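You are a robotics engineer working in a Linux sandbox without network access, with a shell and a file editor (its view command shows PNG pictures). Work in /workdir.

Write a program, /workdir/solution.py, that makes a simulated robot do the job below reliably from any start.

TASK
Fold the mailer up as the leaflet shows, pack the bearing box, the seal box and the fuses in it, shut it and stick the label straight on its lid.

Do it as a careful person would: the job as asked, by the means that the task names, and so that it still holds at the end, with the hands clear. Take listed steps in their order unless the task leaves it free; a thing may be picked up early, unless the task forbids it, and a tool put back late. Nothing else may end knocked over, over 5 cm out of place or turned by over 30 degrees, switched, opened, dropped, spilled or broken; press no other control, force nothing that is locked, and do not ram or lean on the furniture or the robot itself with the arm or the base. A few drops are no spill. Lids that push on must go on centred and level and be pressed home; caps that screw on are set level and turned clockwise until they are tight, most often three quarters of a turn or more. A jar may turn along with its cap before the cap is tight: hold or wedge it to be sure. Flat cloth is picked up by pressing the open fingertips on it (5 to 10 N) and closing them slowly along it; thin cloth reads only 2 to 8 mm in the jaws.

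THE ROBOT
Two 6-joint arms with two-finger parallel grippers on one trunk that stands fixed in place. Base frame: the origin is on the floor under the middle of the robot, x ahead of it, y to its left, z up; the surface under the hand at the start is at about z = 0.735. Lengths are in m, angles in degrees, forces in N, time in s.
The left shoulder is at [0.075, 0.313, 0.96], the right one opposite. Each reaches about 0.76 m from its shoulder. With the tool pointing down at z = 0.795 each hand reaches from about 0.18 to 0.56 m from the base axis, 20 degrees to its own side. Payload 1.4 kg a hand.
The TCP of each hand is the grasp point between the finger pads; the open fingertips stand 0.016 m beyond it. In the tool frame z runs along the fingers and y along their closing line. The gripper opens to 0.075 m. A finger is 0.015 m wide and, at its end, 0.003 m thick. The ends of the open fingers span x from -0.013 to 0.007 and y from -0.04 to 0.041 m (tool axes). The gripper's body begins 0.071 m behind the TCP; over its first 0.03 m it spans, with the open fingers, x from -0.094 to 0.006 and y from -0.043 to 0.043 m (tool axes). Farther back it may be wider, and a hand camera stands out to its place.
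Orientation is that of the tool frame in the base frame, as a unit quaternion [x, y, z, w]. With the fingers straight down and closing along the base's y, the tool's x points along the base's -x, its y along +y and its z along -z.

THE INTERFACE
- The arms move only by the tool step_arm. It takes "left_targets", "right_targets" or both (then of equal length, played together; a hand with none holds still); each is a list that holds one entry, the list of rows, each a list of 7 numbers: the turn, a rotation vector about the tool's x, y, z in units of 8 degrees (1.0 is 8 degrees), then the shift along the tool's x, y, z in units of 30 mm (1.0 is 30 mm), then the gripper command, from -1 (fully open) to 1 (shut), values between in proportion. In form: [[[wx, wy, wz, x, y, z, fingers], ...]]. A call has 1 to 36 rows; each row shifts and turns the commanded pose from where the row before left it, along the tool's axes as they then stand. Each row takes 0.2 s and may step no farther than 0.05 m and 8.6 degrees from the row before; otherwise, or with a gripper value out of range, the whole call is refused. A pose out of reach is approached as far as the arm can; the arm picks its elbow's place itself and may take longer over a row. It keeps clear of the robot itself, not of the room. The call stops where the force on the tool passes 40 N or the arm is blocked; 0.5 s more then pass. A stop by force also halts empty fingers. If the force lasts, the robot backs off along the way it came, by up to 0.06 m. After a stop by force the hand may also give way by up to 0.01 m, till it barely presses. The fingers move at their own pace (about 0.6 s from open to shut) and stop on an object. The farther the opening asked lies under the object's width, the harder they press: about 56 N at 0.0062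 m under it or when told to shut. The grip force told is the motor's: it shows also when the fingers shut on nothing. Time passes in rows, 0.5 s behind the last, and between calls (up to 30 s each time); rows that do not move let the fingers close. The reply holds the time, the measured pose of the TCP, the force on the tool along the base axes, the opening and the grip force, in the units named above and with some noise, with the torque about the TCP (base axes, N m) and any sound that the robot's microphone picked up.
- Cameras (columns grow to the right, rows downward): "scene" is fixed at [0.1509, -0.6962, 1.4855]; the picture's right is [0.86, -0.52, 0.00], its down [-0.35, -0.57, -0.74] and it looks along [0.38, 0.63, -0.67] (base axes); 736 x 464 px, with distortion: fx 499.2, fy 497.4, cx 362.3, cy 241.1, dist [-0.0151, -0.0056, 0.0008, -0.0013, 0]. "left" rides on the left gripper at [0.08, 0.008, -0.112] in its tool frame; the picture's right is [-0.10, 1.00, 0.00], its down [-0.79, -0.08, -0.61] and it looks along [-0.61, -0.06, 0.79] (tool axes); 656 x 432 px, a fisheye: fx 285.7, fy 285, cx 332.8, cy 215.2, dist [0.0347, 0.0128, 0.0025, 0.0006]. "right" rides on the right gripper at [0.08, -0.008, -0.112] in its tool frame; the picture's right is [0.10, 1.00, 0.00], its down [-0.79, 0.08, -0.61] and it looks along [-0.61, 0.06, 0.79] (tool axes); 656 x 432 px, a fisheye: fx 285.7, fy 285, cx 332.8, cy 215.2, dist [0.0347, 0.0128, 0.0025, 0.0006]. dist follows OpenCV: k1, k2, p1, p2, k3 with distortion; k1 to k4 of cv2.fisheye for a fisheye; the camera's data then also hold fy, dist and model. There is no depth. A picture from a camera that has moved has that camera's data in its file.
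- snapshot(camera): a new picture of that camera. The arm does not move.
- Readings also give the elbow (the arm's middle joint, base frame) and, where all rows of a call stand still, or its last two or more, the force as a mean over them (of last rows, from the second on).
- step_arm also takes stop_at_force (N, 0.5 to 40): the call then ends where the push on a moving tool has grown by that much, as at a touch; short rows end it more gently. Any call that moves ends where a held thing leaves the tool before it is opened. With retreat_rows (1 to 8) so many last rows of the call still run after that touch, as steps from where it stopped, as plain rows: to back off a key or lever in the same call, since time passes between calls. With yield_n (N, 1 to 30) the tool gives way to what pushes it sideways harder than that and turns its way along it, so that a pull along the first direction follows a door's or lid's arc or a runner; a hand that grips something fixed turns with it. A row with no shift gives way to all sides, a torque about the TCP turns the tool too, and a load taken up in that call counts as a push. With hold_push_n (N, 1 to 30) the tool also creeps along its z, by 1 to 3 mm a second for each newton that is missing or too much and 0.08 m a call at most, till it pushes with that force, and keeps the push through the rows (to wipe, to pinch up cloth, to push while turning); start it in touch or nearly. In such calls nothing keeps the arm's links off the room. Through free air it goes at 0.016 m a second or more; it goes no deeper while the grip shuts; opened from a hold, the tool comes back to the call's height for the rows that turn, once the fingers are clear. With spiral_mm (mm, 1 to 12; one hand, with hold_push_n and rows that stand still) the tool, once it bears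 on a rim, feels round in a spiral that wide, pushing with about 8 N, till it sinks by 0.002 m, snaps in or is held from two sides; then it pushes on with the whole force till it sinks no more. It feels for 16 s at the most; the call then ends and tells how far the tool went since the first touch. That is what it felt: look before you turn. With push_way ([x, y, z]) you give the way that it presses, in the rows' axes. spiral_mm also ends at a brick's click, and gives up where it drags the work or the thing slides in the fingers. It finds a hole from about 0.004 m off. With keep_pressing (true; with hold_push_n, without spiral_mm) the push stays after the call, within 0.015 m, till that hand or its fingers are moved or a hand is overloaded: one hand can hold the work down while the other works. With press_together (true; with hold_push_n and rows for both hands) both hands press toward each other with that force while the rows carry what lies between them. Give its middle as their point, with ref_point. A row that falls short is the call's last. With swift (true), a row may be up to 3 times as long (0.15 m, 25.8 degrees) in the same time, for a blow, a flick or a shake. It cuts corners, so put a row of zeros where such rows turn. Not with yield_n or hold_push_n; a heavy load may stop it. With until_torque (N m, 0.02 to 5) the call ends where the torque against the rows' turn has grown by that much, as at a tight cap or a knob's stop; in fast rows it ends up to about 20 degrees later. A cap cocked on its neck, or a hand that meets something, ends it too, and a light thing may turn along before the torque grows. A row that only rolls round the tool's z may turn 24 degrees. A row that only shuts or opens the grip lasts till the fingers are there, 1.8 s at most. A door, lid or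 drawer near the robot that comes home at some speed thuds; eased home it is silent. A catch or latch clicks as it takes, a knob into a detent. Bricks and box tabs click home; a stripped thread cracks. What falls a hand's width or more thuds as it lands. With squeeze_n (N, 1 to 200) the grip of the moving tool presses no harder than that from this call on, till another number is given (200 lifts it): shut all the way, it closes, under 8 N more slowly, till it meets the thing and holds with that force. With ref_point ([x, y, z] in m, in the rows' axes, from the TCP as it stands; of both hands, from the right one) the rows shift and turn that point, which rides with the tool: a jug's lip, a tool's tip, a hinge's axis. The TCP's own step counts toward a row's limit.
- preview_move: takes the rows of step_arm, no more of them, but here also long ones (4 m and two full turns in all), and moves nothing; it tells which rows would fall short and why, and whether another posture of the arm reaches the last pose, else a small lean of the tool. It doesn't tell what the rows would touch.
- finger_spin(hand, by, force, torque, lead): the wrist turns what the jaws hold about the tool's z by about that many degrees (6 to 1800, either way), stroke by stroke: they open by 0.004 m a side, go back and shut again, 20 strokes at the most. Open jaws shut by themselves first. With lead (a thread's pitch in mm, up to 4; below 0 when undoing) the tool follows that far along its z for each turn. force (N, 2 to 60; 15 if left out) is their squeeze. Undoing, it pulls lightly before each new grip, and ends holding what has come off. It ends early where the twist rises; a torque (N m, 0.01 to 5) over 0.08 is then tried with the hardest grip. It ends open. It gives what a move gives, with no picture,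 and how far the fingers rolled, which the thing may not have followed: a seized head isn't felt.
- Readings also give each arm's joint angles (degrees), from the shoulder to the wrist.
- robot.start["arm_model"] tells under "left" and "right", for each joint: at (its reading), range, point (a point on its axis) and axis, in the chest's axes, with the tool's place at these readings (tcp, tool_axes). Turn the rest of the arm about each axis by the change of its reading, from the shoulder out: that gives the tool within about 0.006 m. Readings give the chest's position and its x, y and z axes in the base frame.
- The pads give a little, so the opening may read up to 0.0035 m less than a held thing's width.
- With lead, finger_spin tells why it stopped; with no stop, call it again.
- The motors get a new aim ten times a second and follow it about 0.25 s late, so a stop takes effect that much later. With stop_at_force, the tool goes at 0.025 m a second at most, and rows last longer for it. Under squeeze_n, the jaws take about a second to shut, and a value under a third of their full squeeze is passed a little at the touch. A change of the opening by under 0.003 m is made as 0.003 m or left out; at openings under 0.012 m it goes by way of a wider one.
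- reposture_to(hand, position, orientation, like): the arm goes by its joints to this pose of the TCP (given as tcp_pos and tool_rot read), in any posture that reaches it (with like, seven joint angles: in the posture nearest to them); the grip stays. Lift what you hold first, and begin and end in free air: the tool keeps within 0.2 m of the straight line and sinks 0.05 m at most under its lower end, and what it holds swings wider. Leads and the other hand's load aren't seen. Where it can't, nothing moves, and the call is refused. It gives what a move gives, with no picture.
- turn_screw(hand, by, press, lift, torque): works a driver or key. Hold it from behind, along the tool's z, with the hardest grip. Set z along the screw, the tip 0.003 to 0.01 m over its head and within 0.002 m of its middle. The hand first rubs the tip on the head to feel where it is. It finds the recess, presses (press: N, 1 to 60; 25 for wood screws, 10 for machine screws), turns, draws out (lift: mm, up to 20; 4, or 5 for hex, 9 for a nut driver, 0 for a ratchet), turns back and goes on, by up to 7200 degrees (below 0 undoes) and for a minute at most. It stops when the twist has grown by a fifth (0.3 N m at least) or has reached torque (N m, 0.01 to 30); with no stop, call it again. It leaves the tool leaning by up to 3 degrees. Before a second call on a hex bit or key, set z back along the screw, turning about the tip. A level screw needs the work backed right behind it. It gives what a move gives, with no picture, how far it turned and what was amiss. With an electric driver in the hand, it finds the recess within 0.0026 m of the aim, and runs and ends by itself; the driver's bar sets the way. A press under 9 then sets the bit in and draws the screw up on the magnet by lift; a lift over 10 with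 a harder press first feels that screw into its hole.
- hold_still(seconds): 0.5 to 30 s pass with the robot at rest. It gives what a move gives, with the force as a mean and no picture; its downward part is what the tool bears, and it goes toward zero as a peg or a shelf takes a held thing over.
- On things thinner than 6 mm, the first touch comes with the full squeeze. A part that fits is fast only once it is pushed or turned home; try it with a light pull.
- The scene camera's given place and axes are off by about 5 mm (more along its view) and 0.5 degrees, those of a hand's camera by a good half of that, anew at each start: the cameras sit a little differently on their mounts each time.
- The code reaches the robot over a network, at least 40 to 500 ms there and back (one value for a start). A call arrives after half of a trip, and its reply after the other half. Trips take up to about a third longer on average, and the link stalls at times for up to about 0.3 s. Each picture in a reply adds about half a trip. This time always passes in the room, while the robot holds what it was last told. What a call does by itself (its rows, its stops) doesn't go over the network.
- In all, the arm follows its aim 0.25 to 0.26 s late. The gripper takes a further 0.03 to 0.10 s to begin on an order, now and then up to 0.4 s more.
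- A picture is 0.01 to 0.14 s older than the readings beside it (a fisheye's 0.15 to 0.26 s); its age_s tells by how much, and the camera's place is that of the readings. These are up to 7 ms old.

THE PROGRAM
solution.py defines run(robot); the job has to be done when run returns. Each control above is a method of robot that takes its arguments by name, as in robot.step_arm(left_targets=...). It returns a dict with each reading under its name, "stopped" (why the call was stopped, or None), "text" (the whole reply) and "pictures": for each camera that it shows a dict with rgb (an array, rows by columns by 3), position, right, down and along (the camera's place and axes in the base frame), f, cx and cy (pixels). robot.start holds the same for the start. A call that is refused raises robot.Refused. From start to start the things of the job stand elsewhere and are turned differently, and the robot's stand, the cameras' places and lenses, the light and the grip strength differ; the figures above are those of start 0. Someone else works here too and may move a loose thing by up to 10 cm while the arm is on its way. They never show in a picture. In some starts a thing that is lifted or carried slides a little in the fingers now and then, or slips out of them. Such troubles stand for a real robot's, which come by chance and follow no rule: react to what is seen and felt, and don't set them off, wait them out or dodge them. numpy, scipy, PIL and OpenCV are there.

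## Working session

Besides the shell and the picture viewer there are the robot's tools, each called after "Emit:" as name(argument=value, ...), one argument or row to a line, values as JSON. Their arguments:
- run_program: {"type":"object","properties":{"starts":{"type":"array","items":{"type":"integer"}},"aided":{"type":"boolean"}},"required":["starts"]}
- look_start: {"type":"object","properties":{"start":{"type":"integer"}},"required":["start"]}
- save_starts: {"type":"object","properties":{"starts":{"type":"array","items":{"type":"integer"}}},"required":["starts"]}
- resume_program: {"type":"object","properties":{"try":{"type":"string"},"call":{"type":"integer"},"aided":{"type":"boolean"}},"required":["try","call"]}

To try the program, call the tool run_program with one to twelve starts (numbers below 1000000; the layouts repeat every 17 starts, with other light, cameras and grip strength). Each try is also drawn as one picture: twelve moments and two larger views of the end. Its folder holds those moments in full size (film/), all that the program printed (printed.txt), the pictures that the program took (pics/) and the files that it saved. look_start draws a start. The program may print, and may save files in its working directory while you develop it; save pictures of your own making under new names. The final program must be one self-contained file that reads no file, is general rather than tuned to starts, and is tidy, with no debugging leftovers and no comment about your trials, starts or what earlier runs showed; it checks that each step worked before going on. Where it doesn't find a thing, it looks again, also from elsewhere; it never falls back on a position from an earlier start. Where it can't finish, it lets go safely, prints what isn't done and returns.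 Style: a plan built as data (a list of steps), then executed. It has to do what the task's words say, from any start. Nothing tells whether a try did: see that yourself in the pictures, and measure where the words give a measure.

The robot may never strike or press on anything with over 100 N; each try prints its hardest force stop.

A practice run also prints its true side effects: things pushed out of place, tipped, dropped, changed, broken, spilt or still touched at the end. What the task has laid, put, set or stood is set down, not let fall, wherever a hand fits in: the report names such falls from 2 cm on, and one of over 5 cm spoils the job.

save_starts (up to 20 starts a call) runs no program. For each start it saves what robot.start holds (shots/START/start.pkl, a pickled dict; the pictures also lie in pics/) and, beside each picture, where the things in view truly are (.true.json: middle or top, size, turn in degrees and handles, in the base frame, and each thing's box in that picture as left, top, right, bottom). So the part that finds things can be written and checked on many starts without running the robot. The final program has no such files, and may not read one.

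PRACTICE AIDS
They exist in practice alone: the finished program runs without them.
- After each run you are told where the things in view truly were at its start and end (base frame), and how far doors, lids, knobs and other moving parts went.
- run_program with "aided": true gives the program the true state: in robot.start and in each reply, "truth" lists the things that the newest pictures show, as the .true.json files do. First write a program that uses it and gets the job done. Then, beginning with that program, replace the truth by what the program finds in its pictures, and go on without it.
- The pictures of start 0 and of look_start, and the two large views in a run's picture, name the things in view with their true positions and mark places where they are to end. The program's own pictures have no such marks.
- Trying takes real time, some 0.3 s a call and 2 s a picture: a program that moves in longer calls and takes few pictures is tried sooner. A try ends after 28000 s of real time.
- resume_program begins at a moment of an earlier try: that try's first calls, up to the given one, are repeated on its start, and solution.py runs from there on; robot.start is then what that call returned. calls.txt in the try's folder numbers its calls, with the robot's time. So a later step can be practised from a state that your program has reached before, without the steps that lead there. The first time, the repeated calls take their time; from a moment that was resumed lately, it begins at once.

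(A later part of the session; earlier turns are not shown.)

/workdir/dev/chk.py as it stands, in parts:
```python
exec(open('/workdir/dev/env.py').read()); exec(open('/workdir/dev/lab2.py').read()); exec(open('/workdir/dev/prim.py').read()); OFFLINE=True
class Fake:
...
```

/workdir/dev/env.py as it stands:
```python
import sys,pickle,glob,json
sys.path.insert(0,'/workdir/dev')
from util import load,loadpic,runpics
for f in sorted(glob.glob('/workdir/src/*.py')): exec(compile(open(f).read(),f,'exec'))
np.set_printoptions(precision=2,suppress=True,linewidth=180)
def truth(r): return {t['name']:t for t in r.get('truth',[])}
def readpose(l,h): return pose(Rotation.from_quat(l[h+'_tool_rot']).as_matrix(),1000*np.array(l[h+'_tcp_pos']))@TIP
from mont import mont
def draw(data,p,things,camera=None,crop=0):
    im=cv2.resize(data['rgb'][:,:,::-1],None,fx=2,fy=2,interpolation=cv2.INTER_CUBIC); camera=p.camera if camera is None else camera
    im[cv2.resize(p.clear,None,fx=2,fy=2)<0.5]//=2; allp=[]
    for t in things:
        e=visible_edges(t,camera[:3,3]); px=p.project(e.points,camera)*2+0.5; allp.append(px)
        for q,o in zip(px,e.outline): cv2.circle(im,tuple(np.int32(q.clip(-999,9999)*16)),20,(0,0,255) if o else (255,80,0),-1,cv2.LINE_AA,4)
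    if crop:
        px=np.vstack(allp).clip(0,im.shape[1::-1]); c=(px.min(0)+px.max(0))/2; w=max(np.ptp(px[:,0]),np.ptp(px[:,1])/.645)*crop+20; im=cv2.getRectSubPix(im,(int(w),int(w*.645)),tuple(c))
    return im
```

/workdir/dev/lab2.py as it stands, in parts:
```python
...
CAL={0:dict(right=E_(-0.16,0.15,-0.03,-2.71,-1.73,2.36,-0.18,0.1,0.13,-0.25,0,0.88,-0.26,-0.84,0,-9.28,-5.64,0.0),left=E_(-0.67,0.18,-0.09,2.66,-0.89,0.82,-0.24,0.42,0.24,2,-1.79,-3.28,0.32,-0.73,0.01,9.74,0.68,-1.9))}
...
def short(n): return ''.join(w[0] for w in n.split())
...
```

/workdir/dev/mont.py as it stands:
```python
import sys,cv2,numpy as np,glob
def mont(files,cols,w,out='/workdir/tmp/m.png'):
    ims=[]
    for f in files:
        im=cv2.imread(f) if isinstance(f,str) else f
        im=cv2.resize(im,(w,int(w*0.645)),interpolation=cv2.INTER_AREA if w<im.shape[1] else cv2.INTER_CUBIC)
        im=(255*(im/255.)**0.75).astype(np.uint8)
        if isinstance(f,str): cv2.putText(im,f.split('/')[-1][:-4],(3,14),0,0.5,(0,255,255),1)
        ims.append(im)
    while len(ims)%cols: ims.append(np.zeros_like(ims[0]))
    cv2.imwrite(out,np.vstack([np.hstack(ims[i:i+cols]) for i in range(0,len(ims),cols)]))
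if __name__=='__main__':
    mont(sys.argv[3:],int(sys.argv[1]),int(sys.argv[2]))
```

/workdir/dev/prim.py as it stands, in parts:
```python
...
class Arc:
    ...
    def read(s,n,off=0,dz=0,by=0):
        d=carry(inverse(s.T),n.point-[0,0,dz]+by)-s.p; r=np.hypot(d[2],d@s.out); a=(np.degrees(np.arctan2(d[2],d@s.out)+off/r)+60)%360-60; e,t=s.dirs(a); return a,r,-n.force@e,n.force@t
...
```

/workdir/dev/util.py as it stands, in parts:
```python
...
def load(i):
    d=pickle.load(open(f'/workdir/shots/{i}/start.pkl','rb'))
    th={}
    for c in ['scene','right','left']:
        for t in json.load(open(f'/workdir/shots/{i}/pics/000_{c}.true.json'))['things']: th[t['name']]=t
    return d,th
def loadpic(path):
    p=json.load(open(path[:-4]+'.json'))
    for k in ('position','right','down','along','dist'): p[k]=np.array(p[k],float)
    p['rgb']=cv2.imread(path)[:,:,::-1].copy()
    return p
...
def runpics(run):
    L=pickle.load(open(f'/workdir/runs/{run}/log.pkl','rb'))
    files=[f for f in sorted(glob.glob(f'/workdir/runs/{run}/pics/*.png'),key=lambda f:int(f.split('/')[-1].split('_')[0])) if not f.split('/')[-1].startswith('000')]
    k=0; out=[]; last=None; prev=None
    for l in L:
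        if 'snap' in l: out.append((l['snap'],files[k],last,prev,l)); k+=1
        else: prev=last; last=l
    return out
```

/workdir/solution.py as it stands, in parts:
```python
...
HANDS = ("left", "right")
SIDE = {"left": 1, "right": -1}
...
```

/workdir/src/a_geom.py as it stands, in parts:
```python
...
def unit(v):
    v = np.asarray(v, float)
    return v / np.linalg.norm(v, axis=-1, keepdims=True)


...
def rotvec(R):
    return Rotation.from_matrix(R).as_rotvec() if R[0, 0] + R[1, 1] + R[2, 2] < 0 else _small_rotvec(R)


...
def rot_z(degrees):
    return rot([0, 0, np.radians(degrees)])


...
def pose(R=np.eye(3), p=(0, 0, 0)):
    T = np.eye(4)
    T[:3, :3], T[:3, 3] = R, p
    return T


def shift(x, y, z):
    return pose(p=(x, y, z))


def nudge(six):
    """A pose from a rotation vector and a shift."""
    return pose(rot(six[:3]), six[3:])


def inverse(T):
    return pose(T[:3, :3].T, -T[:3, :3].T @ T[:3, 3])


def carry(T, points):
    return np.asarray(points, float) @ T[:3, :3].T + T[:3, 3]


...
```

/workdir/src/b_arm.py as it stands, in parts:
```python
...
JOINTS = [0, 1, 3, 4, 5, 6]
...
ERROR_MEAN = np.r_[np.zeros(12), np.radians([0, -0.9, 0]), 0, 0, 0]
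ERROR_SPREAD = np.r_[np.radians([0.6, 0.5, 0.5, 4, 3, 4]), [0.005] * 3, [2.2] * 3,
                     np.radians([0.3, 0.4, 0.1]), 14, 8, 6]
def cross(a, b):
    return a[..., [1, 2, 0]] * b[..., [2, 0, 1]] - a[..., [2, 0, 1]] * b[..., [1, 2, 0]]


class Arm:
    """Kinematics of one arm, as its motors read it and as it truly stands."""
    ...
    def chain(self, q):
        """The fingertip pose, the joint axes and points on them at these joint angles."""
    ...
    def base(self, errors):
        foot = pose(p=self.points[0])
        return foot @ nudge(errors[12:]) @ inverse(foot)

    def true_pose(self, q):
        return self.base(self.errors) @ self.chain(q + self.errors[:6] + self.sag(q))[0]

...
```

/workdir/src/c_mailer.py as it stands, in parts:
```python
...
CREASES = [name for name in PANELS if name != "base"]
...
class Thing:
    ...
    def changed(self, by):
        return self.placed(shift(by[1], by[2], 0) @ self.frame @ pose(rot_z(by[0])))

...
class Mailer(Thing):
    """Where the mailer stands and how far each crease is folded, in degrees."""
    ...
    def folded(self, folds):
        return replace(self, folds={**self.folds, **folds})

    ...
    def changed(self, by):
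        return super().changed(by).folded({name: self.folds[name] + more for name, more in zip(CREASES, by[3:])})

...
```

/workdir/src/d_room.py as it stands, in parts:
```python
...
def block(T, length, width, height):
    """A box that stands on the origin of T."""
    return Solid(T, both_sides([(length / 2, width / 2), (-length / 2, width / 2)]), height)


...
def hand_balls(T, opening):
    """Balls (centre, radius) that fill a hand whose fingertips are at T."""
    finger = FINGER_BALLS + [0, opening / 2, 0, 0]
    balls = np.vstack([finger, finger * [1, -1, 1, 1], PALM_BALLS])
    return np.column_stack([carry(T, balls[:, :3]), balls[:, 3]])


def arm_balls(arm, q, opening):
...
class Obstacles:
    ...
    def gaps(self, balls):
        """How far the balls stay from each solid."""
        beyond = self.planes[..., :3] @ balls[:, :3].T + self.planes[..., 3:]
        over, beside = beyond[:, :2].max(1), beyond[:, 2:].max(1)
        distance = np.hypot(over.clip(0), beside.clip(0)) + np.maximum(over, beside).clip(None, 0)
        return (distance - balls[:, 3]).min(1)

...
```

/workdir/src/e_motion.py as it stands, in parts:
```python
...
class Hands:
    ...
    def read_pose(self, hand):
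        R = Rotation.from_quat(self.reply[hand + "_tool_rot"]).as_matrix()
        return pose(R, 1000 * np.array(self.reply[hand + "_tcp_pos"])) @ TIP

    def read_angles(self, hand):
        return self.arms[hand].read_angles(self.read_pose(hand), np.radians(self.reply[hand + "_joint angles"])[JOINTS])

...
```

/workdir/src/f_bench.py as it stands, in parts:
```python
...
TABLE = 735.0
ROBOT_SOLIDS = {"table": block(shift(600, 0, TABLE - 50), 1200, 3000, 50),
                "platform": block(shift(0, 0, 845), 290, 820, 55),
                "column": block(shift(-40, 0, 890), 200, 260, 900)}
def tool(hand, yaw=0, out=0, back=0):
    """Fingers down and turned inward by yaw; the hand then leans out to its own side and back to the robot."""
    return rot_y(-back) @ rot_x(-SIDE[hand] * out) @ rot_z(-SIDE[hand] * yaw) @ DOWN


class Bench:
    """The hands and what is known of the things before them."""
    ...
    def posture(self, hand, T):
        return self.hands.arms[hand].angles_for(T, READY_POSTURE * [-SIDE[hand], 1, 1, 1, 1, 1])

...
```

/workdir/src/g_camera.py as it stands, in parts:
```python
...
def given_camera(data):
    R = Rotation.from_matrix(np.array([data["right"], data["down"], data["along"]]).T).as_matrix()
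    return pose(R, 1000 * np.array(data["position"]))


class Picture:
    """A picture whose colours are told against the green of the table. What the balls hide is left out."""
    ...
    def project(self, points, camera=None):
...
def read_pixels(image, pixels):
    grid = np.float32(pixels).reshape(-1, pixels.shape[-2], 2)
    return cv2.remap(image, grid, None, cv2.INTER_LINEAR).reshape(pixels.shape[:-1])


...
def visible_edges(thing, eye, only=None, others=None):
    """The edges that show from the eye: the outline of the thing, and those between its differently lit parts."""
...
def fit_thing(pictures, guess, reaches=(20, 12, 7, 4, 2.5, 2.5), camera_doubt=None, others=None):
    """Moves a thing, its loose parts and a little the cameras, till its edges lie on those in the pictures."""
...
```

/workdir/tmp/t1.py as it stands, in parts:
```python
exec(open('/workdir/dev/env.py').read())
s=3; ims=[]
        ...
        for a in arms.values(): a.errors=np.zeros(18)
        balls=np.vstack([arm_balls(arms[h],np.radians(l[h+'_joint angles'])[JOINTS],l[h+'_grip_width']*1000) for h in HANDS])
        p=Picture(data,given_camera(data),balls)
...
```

View /workdir/tmp/m.png

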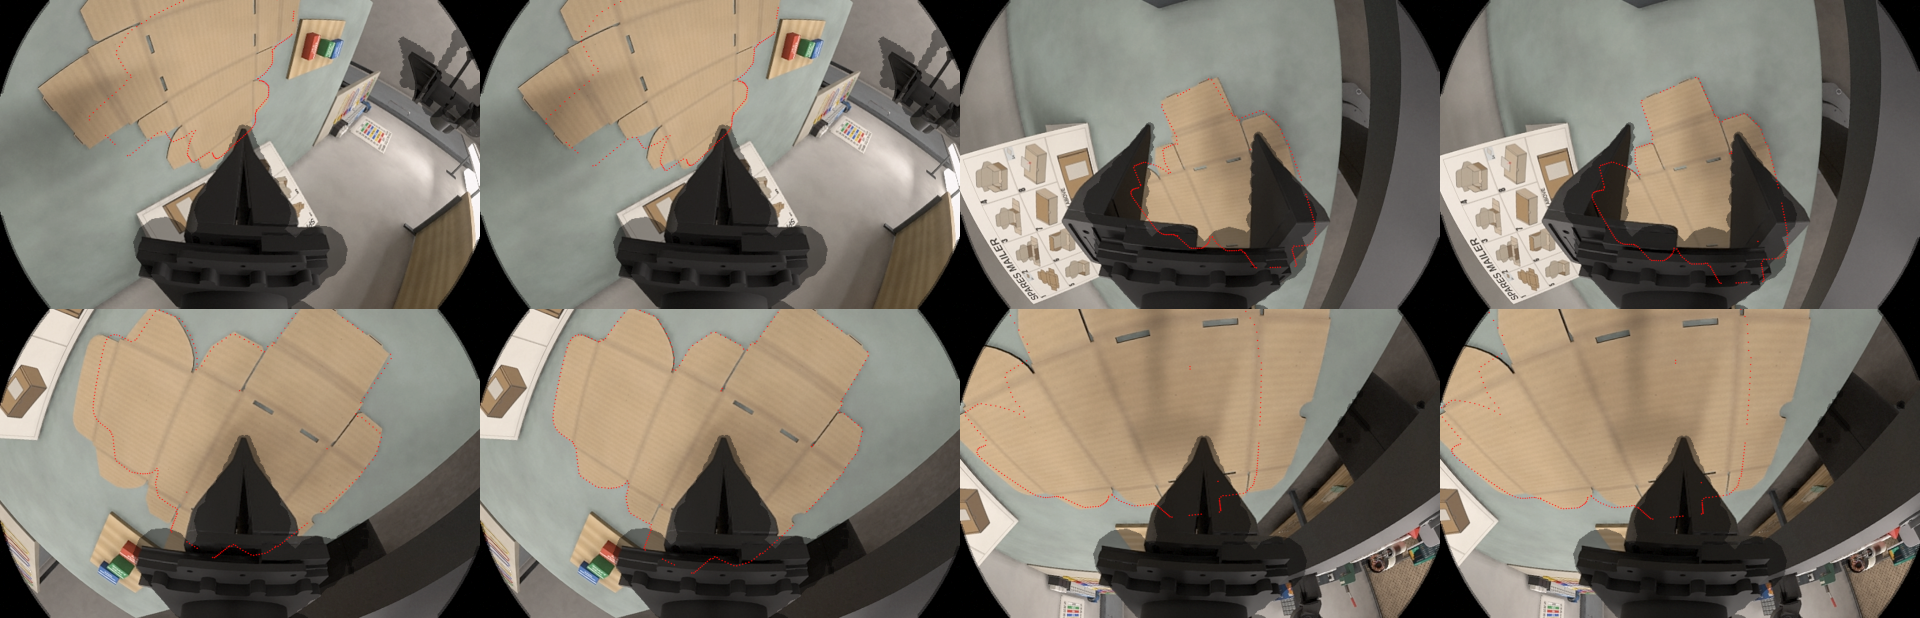

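```bash
cd /workdir; cat > tmp/t2.py <<'E'
exec(open('/workdir/dev/env.py').read()); exec(open('/workdir/dev/lab2.py').read())
import time
d,_=load(0); arms={h:Arm(d,h) for h in HANDS}
for h in HANDS: arms[h].errors=CAL[0][h]
def groups(run):
    L=pickle.load(open(f'/workdir/runs/{run}/log.pkl','rb')); P=iter(runpics(run)); th={}; cur=[]; out=[]
    for l in L:
        if 'snap' in l: th.update(truth(l)); cur.append(next(P))
        else:
            if cur and cur[0][2] is not None and any(c[0]!='scene' for c in cur): out.append((cur,dict(th)))
            cur=[]; th.update(truth(l))
    return out
def picture(cam,f,l):
    data=loadpic(f); Q={h:arms[h].read_angles(readpose(l,h),np.radians(l[h+'_joint angles'])[JOINTS]) for h in HANDS}
    balls=np.vstack([arm_balls(arms[h],Q[h],l[h+'_grip_width']*1000) for h in HANDS]); C=given_camera(data)
    if cam!='scene': C=arms[cam].true_pose(Q[cam])@inverse(readpose(l,cam))@C@nudge(arms[cam].errors[6:12])
    return data,Picture(data,C,balls)
rng=np.random.default_rng(0); ims=[]
for run in sys.argv[1:]:
    for cur,th in groups(run+'_start0'):
        if sum('now' in t for t in th.values())<12: continue
        m=th['mailer']; T=Mailer(pose(rot_z(m['yaw']+90),[m['centre'][0]*1000,m['centre'][1]*1000,TABLE])).folded({n[7:]:t['now'] for n,t in th.items() if 'now' in t})
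        D=[picture(c,f,l) for c,f,l,_,_ in cur]; g=T.changed(rng.normal(size=19)*np.r_[3,10,10,[4]*16]); t0=time.time()
        r=fit_thing([p for _,p in D],g); E=inverse(T.frame)@r.thing.frame
        print(run,cur[0][1].split('/')[-1][:5],len(cur),f'{r.count:.0f}/{r.share:.2f}',E[:2,3],'%.1f'%np.degrees(E[1,0]),' '.join(f'{short(n)}{r.thing.folds[n]-T.folds[n]:+.0f}' for n in CREASES if abs(r.thing.folds[n]-T.folds[n])>3),'%.1fs'%(time.time()-t0))
        ims+=[draw(a,p,[r.thing],c,1.1) for (a,p),c in zip(D,r.cameras)]
mont(ims[:20],4,480)
E
python3 tmp/t2.py 037 039 042 044 048
```

```text
037 080_r 1 110/0.73 [-0.5 -0.9] 1.3 bw-9 lfe+4 lbe+10 low-10 liw-7 rlw-4 0.1s
037 087_r 1 80/0.46 [-9.8  6.4] 3.9 fw+7 bw-6 lbe+8 llw-4 lwt-4 row-8 rwt-5 0.1s
037 097_l 1 166/0.64 [  7.1 -10.1] -3.9 fw-5 l+8 tf-3 llw+8 rfe-4 rbe-4 rlw+3 rwt-7 riw-6 0.1s
037 113_s 1 113/0.53 [ 26.8 -19.8] -9.1 bw+8 l+17 llw+6 low+3 liw-10 rlw+4 row-7 rwt+5 riw-7 0.0s
037 121_s 1 7/0.06 [ 31.8 -11.8] 2.4 fw+6 lfe-4 lbe-5 lwt+5 liw-3 rfe+7 rlw+6 0.0s
037 123_l 3 299/0.48 [  4.2 -14.8] -1.6 l+4 lbe-16 rlw+3 0.1s
037 127_r 3 221/0.40 [ 2.7 -3.5] -1.3 fw-3 l+12 tf-5 llw-4 low+7 liw-6 rbe-4 row+6 0.1s
039 187_r 1 131/0.96 [-1.4 -0.1] 0.1 fw+8 tf+5 lwt+5 rlw-3 row+5 0.1s
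039 190_s 3 570/0.92 [-1.9  1.2] 0.2 lfe-4 lbe+9 llw-3 liw+6 rfe-3 rbe-3 rwt+3 riw+4 0.1s
039 194_s 3 649/0.94 [-0.3  0.5] 0.2 lfe-5 lbe+8 rfe-3 rbe-3 0.2s
039 205_s 3 339/0.69 [-0.1  0.1] -0.5 lfe-9 lwt-5 liw-8 rfe+9 rbe-5 rwt-4 riw+6 0.2s
039 217_s 3 444/0.98 [1.5 0.3] 0.5 lfe-5 lbe-6 lwt-9 liw-11 rfe-10 rbe+8 0.1s
039 228_s 3 455/0.64 [ 0.9 -1.7] 0.2 bw+7 l+8 tf-8 lfe-8 lbe-4 lwt-5 liw+6 rfe-5 rbe+3 rlw-4 rwt+5 0.1s
042 255_r 3 563/0.72 [ 8.  -1.5] 0.4 tf-4 lfe+9 lbe+11 llw+4 low+6 lwt-3 liw+4 rfe+10 rbe-10 rlw-17 rwt-7 0.2s
042 274_s 3 372/0.56 [ 9.4 -0.6] -1.2 bw+23 tf-4 lfe-9 lbe-4 llw+3 low+7 rfe+14 riw-6 0.1s
044 274_r 3 292/0.52 [  1.6 -14.3] -4.1 bw+5 l-4 lbe+11 llw-4 low+6 liw+8 rfe-5 row+5 rwt+6 riw-14 0.2s
044 287_s 3 193/0.37 [-8.6 -4.9] 0.6 tf-5 lbe+5 llw-5 low+9 liw-3 rbe-4 rlw-8 rwt-3 riw-4 0.1s
044 313_s 3 251/0.42 [24.5  2.1] -0.9 l-3 tf-8 lbe-5 low+4 rbe-6 rlw-4 row+9 rwt-5 0.1s
048 319_s 3 410/0.83 [-1.2 -2.4] 0.3 tf+7 lbe-6 llw+7 lwt-6 liw+6 rbe-7 row+11 rwt+4 riw-6 0.1s
048 324_r 3 572/0.82 [ 8.5 -7. ] -0.3 lfe-11 lbe+4 low+4 liw+7 rfe-9 rbe-7 rlw+3 row+11 riw+7 0.1s
048 336_s 3 596/0.87 [17.2 -2.7] -2.3 l+15 lfe-5 lbe-4 low+4 rfe-9 rbe-7 riw+6 0.1s
```

View /workdir/tmp/m.png

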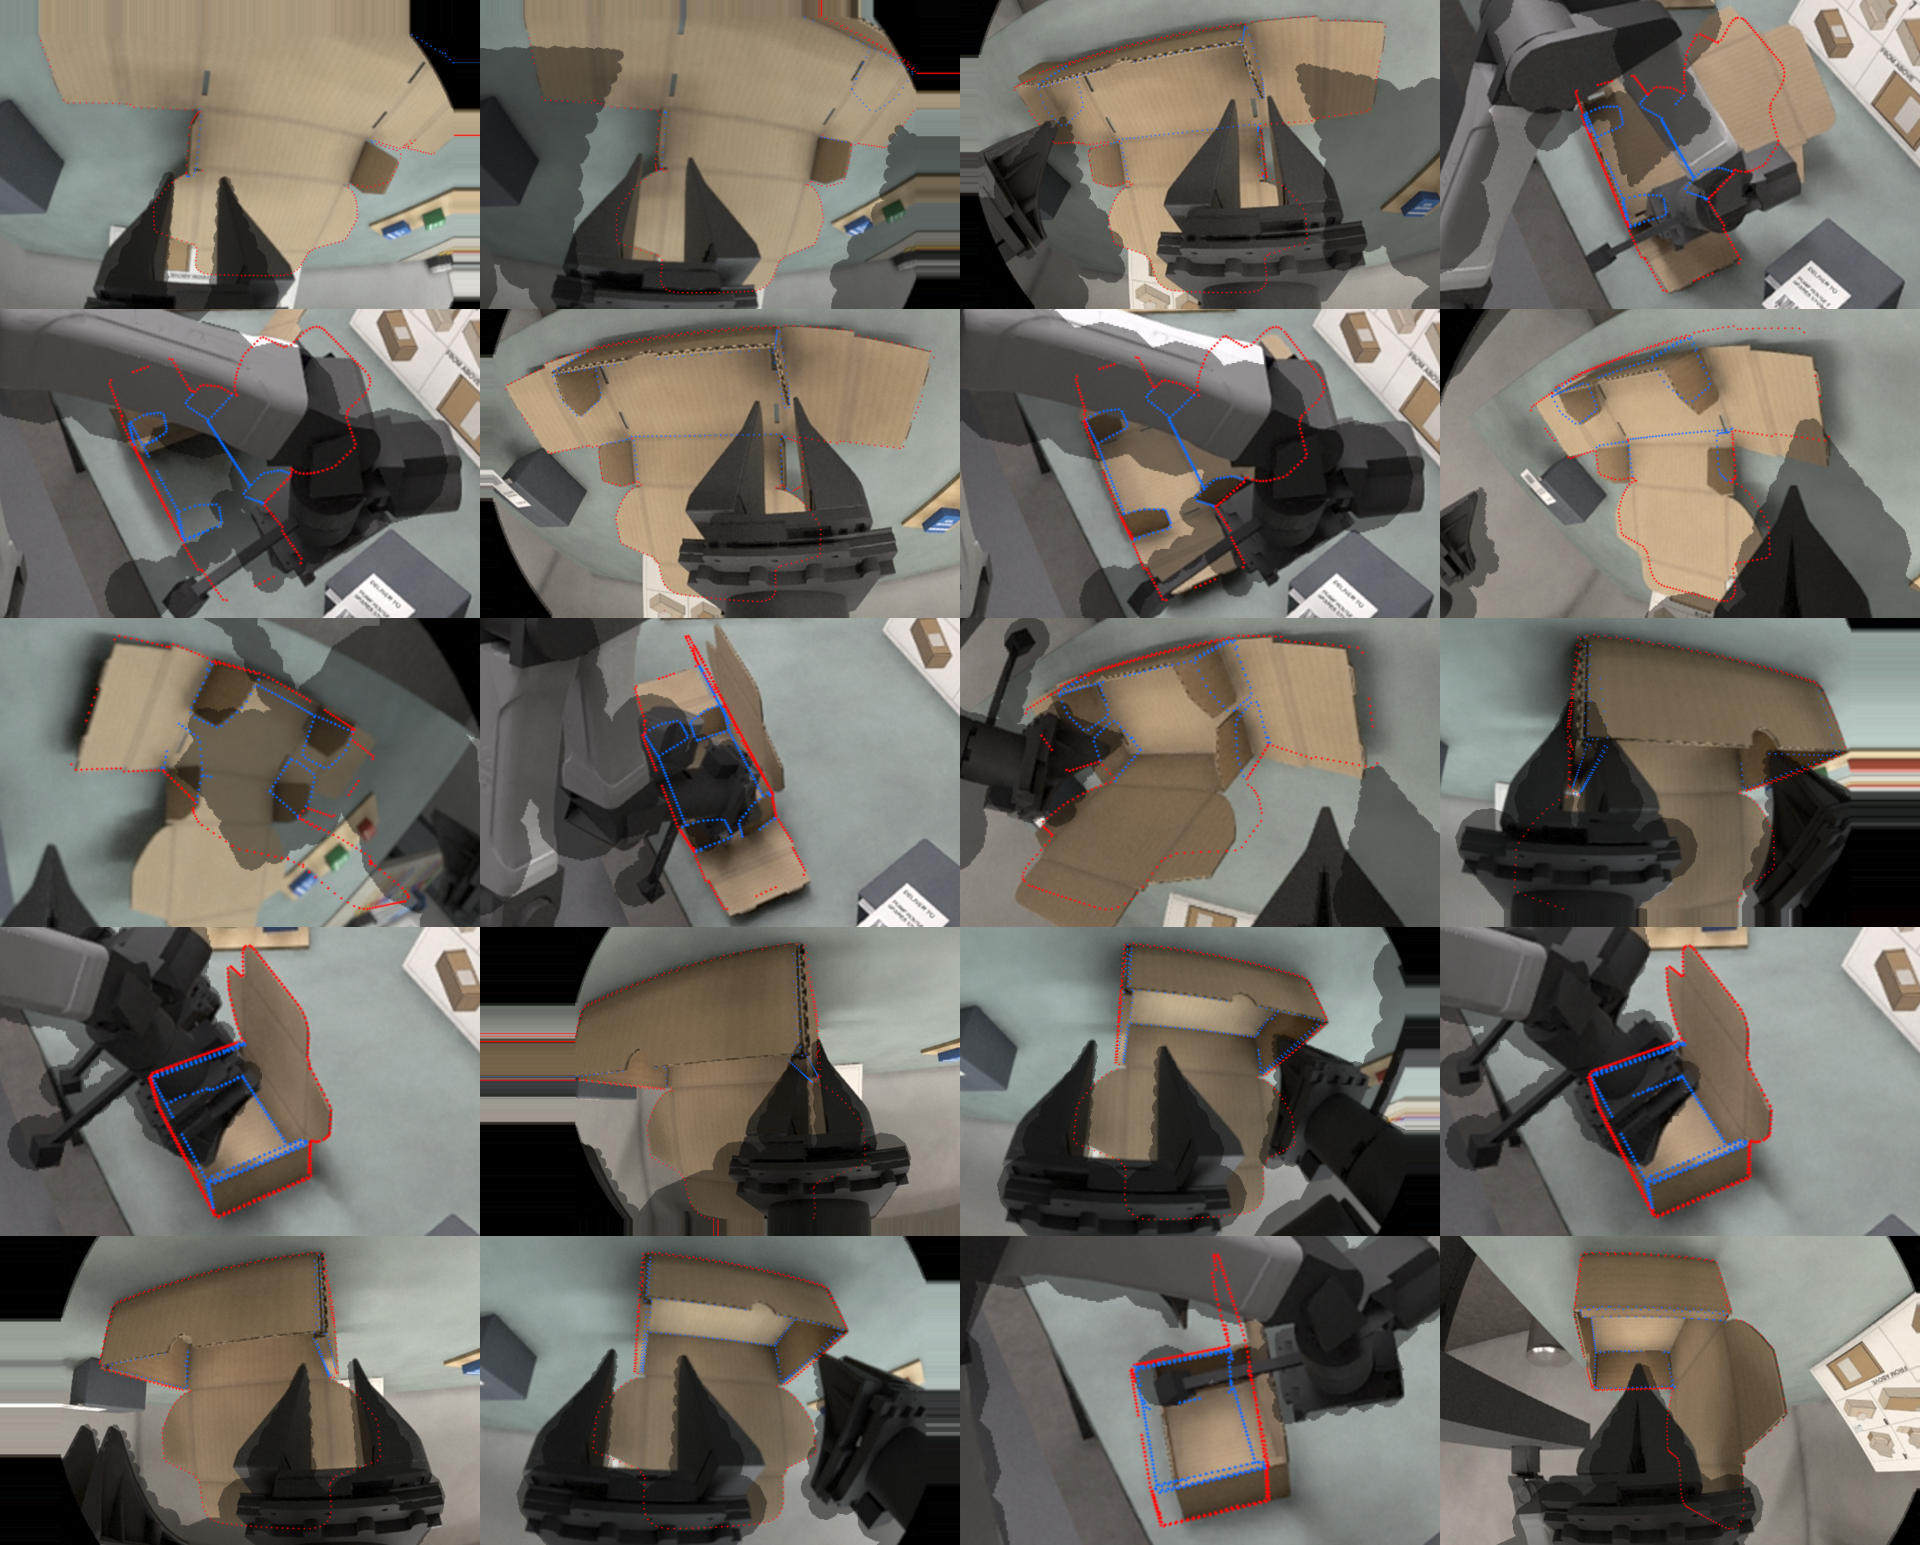

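```bash
cd /workdir; python3 - <<'E'
import pickle,glob
for r in ('037','044'):
    L=pickle.load(open(f'/workdir/runs/{r}_start0/log.pkl','rb'))
    print([(i,l['snap']) for i,l in enumerate(L) if 'snap' in l]); print(len(glob.glob(f'/workdir/runs/{r}_start0/pics/*.png')))
E
ls runs/037_start0/pics | head -20; cat runs/037_start0/pics/079_left.json; head -5 runs/037_start0/calls.txt
```

```text
[(1, 'scene'), (2, 'left'), (3, 'right'), (8, 'right'), (16, 'left'), (24, 'right'), (29, 'scene'), (31, 'right'), (36, 'scene'), (38, 'left'), (40, 'scene'), (41, 'left'), (42, 'right'), (46, 'scene'), (47, 'left'), (48, 'right'), (57, 'scene'), (58, 'left'), (59, 'right')]
20
[(0, 'scene'), (1, 'left'), (2, 'right'), (7, 'scene'), (8, 'left'), (9, 'right'), (15, 'scene'), (18, 'scene'), (19, 'left'), (20, 'right'), (27, 'scene'), (29, 'scene'), (31, 'scene'), (33, 'scene'), (35, 'scene'), (37, 'scene'), (39, 'scene'), (41, 'scene'), (43, 'scene'), (44, 'left'), (45, 'right'), (48, 'scene'), (49, 'left'), (50, 'right')]
25
076_scene.json
076_scene.png
078_scene.json
078_scene.png
079_left.json
079_left.png
080_right.json
080_right.png
087_right.json
087_right.png
097_left.json
097_left.png
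108_right.json
108_right.png
113_scene.json
113_scene.png
115_right.json
115_right.png
121_scene.json
121_scene.png
{"position": [0.248, 0.2033, 0.9825], "right": [0.2301, 0.9196, -0.3186], "down": [0.6442, 0.1014, 0.7581], "along": [0.7293, -0.3797, -0.569], "f": 285.7, "cx": 332.8, "cy": 215.2, "fy": 285.0, "dist": [0.0347, 0.0128, 0.0025, 0.0006], "model": "fisheye", "age_s": 0.212}1 3.7 s step_arm
2 6.6 s step_arm
3 8.7 s step_arm
4 10.6 s step_arm
5 12.9 s step_arm
```

```bash
cd /workdir; sed -i "s/    k=0; out=\[\]; last=None; prev=None/    k=len(files)-sum('snap' in l for l in L); out=[]; last=None; prev=None/" dev/util.py; python3 tmp/t2.py 037 042 044 048 039
```

```text
037 087_r 1 102/0.80 [-0.8  0.9] 0.6 lbe+7 liw-10 rlw-3 0.1s
037 097_l 1 183/0.93 [ 0.8 -0.9] 0.4  0.0s
037 108_r 1 197/0.92 [0.3 0.9] -0.2 rfe+4 0.1s
037 115_r 1 211/0.94 [-0.1  2.4] -0.0 l+3 lwt+4 liw-6 rfe+4 rlw+4 rwt+7 riw-5 0.1s
037 123_l 1 199/0.94 [-0.7 -1.3] -0.3 lwt+4 liw-3 0.0s
037 125_s 3 613/0.91 [0.4 0.3] -0.2 l+3 lwt-4 rwt-3 0.1s
037 131_s 3 445/0.72 [-2.  -0.4] 0.7 l+6 tf+13 llw-12 rlw-7 0.1s
042 266_s 3 748/0.88 [2.5 1.6] 0.9 lbe+5 llw+3 rfe+11 rwt-10 riw+7 0.1s
042 276_s 3 663/0.91 [ 1.5 -1.7] -0.1 lfe-8 lbe+5 llw-6 lwt-4 liw+6 rfe+12 rbe+3 rwt+3 riw+5 0.1s
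044 279_s 3 568/0.84 [ 1.8 -1.2] 0.3 lfe-9 liw+7 rfe+10 rlw-3 rwt-6 riw+6 0.1s
044 290_s 3 556/0.84 [0.3 1.1] 0.6 lfe-10 llw+12 rwt-6 riw-4 0.1s
044 315_s 3 362/0.87 [0.8 3.7] -0.3 tf+3 lbe-8 low+9 lwt+4 liw-4 rlw-4 row+11 0.1s
048 322_s 3 329/0.60 [0.3 6.9] 0.1 l+20 tf-18 lfe-5 lbe-7 llw-4 low-10 lwt-10 liw+5 row+9 0.1s
048 327_s 3 643/0.92 [0.3 0.6] -0.1 tf-9 lbe+4 llw-5 liw+11 rfe-7 rbe-5 rlw-8 row+10 riw+3 0.1s
048 338_s 3 691/0.94 [-0.9 -0.9] -0.1 lfe-10 lbe-4 lwt-3 liw-7 rfe+4 riw-14 0.1s
039 187_r 1 147/0.95 [-1.9  0.4] 0.4 tf-5 lbe+3 liw+5 rfe-4 rbe+3 rlw+5 row+3 riw-15 0.1s
039 190_s 3 561/0.92 [-2.1  1. ] 0.1 lfe-4 lbe+10 llw-3 lwt+4 0.1s
039 194_s 3 632/0.94 [-0.1  0.9] 0.2 lbe-5 rfe-4 rbe-4 rwt-4 riw+3 0.1s
039 205_s 3 456/0.94 [0.3 0.5] -0.6 l+3 lbe-9 lwt-5 liw+6 rfe-8 rbe-6 0.2s
039 217_s 3 479/0.99 [1.5 0.2] 0.6 l+4 lfe-5 lbe+8 liw+7 rfe-9 rbe-9 rwt-4 riw+4 0.2s
039 228_s 3 761/0.91 [ 0.2 -1.2] -0.1 bw-3 l+5 tf-3 lfe-8 lbe-9 rfe-6 rbe+9 rwt-6 riw+14 0.1s
```

View /workdir/tmp/m.png

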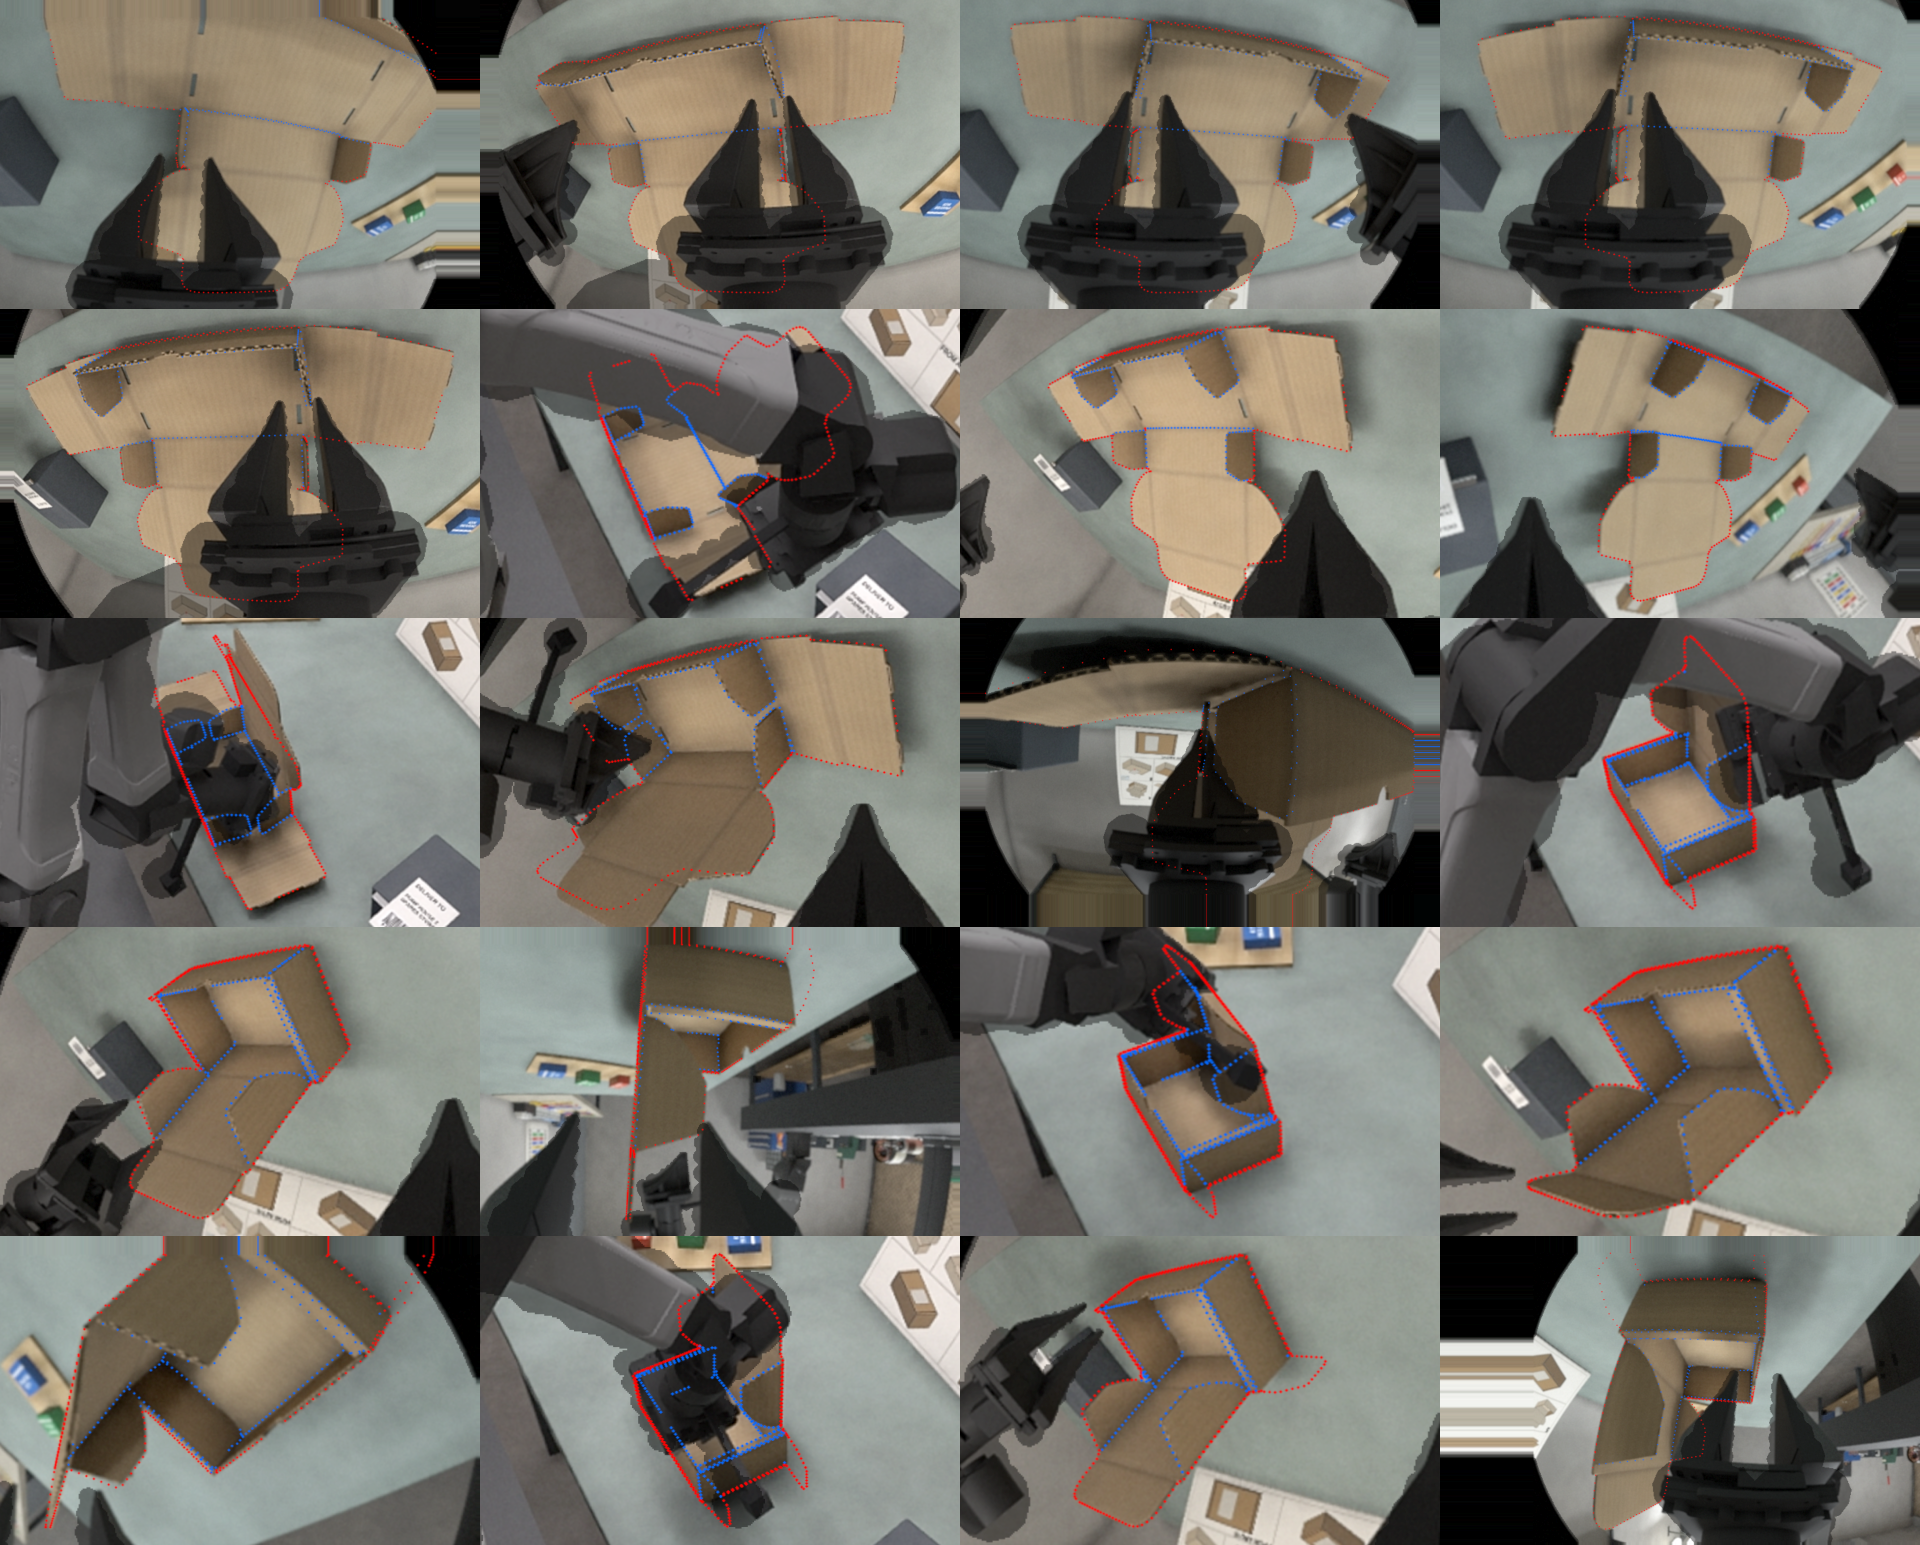

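```bash
cd /workdir; cat > tmp/t3.py <<'E'
exec(open('/workdir/dev/env.py').read())
import time
d,th=load(0)
class F: start=d
b=Bench(F); print(d['left_tool_rot'],d['left_tcp_pos'])
def slopes(f,x):
    y=f(x); return y,np.column_stack([(f(x+1e-5*e)-y)/1e-5 for e in np.eye(len(x))])
def six(T): return np.r_[rotvec(T[:3,:3]),T[:3,3]]
def tip(arm,q,e): return arm.base(e)@arm.chain(q+e[:6])[0]
for lay in (0,2,9,10):
  m=load(lay)[1]['mailer']; M=Mailer(pose(rot_z(m['yaw']+90),[m['centre'][0]*1000,m['centre'][1]*1000,TABLE]))
  for h in HANDS:
    arm=b.hands.arms[h]; data=d['pictures'][h]; X=inverse(b.hands.read_pose(h))@given_camera(data); pic=Picture(data,X,hand_balls(np.eye(4),0)); o=''
    work=[b.posture(h,pose(tool(h,*a),[370+u,-80+SIDE[h]*v,TABLE+z]))[0] for a,u,v,z in (((90,0,0),-80,45,0),((0,0,8),80,110,0),((0,0,50),30,90,30),((0,35,27),0,220,0),((90,45,0),50,110,130))]
    G=np.vstack([slopes(lambda e:tip(arm,q,e)[:3,3],ERROR_MEAN)[1] for q in work])
    for floor in (115,40):
        rng=np.random.default_rng(0); V=[]; O=Obstacles({**ROBOT_SOLIDS,'table':block(shift(600,0,TABLE),1200,3000,floor-25)}); t0=time.time(); n=0
        while len(V)<60 and n<2000:
            n+=1; R=tool(h,*rng.uniform([-70,-10,-25],[150,50,45])); eye=carry(M.frame,[50,0,0])-rng.uniform(180,400)*unit(R@rng.normal([-0.3,0,0.95],[.1,.25,0])); T=pose(R,eye-R@X[:3,3])
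            if T[2,3]<TABLE+floor: continue
            q,miss=b.posture(h,T)
            if miss>1 or O.gaps(arm_balls(arm,q,0)).min()<25: continue
            C=T@X; e=visible_edges(M,C[:3,3]); px=pic.project(e.points,C); sc=np.linalg.norm(pic.project(e.points+e.normals,C)-px,axis=1); k=read_pixels(pic.clear,px)>.99
            if k.mean()<.6: continue
            nn=e.normals@C[:3,:3]; J=(np.hstack([cross(carry(inverse(C),e.points),nn),nn])/np.hypot(.5/sc,.4)[:,None])[k]
            A=slopes(lambda e:six(inverse(C)@tip(arm,q,e)@X@nudge(e[6:12])),ERROR_MEAN)[1]
            V.append((A.T@np.linalg.inv(2*np.linalg.inv(J.T@J)+np.radians(.05)**2*A[:,:6]@A[:,:6].T)@A,q))
        o+=f' | floor{floor} n{n} {time.time()-t0:.1f}s'
        for mode in 'AF':
            I=np.diag(ERROR_SPREAD**-2.); used=[0]; I=I+V[0][0]; o+=' '+mode
            for k in range(2,13):
                if mode=='A': j=min(set(range(len(V)))-set(used),key=lambda j:np.trace(G@np.linalg.solve(I+V[j][0],G.T)))
                else: j=int(cdist([v[1] for v in V],[V[u][1] for u in used]).min(1).argmax())
                used.append(j); I=I+V[j][0]
                if k in (4,8,12): o+=' %.2f'%np.sqrt(np.trace(G@np.linalg.solve(I,G.T))/len(work))
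    print(lay,h[0],o)
E
python3 tmp/t3.py
```

```text
[-0.001, 1.0, 0.011, -0.001] [0.3036, 0.5521, 0.9529]
0 l  | floor115 n367 1.0s A 1.05 0.69 0.56 F 1.22 0.78 0.63 | floor40 n186 1.0s A 0.94 0.58 0.49 F 1.07 0.67 0.54
0 r  | floor115 n189 0.7s A 1.00 0.62 0.52 F 1.33 0.65 0.59 | floor40 n132 0.7s A 0.84 0.57 0.48 F 0.81 0.61 0.52
2 l  | floor115 n714 1.6s A 1.25 0.82 0.68 F 1.41 0.96 0.80 | floor40 n371 1.5s A 1.02 0.68 0.57 F 1.80 0.93 0.76
2 r  | floor115 n247 0.7s A 1.02 0.64 0.53 F 1.01 0.82 0.71 | floor40 n186 0.9s A 0.98 0.57 0.48 F 1.01 0.62 0.51
9 l  | floor115 n981 2.5s A 1.37 0.88 0.72 F 1.70 1.05 0.82 | floor40 n438 2.2s A 1.30 0.78 0.65 F 1.68 1.11 0.76
9 r  | floor115 n227 0.8s A 1.09 0.65 0.55 F 1.40 0.75 0.65 | floor40 n157 0.9s A 1.02 0.60 0.49 F 1.34 0.63 0.52
10 l  | floor115 n246 0.8s A 1.15 0.70 0.59 F 1.36 0.80 0.64 | floor40 n132 0.8s A 1.09 0.65 0.53 F 1.11 0.71 0.55
10 r  | floor115 n317 1.0s A 1.26 0.78 0.63 F 1.73 0.89 0.72 | floor40 n157 0.9s A 1.17 0.72 0.60 F 1.61 0.82 0.69
```

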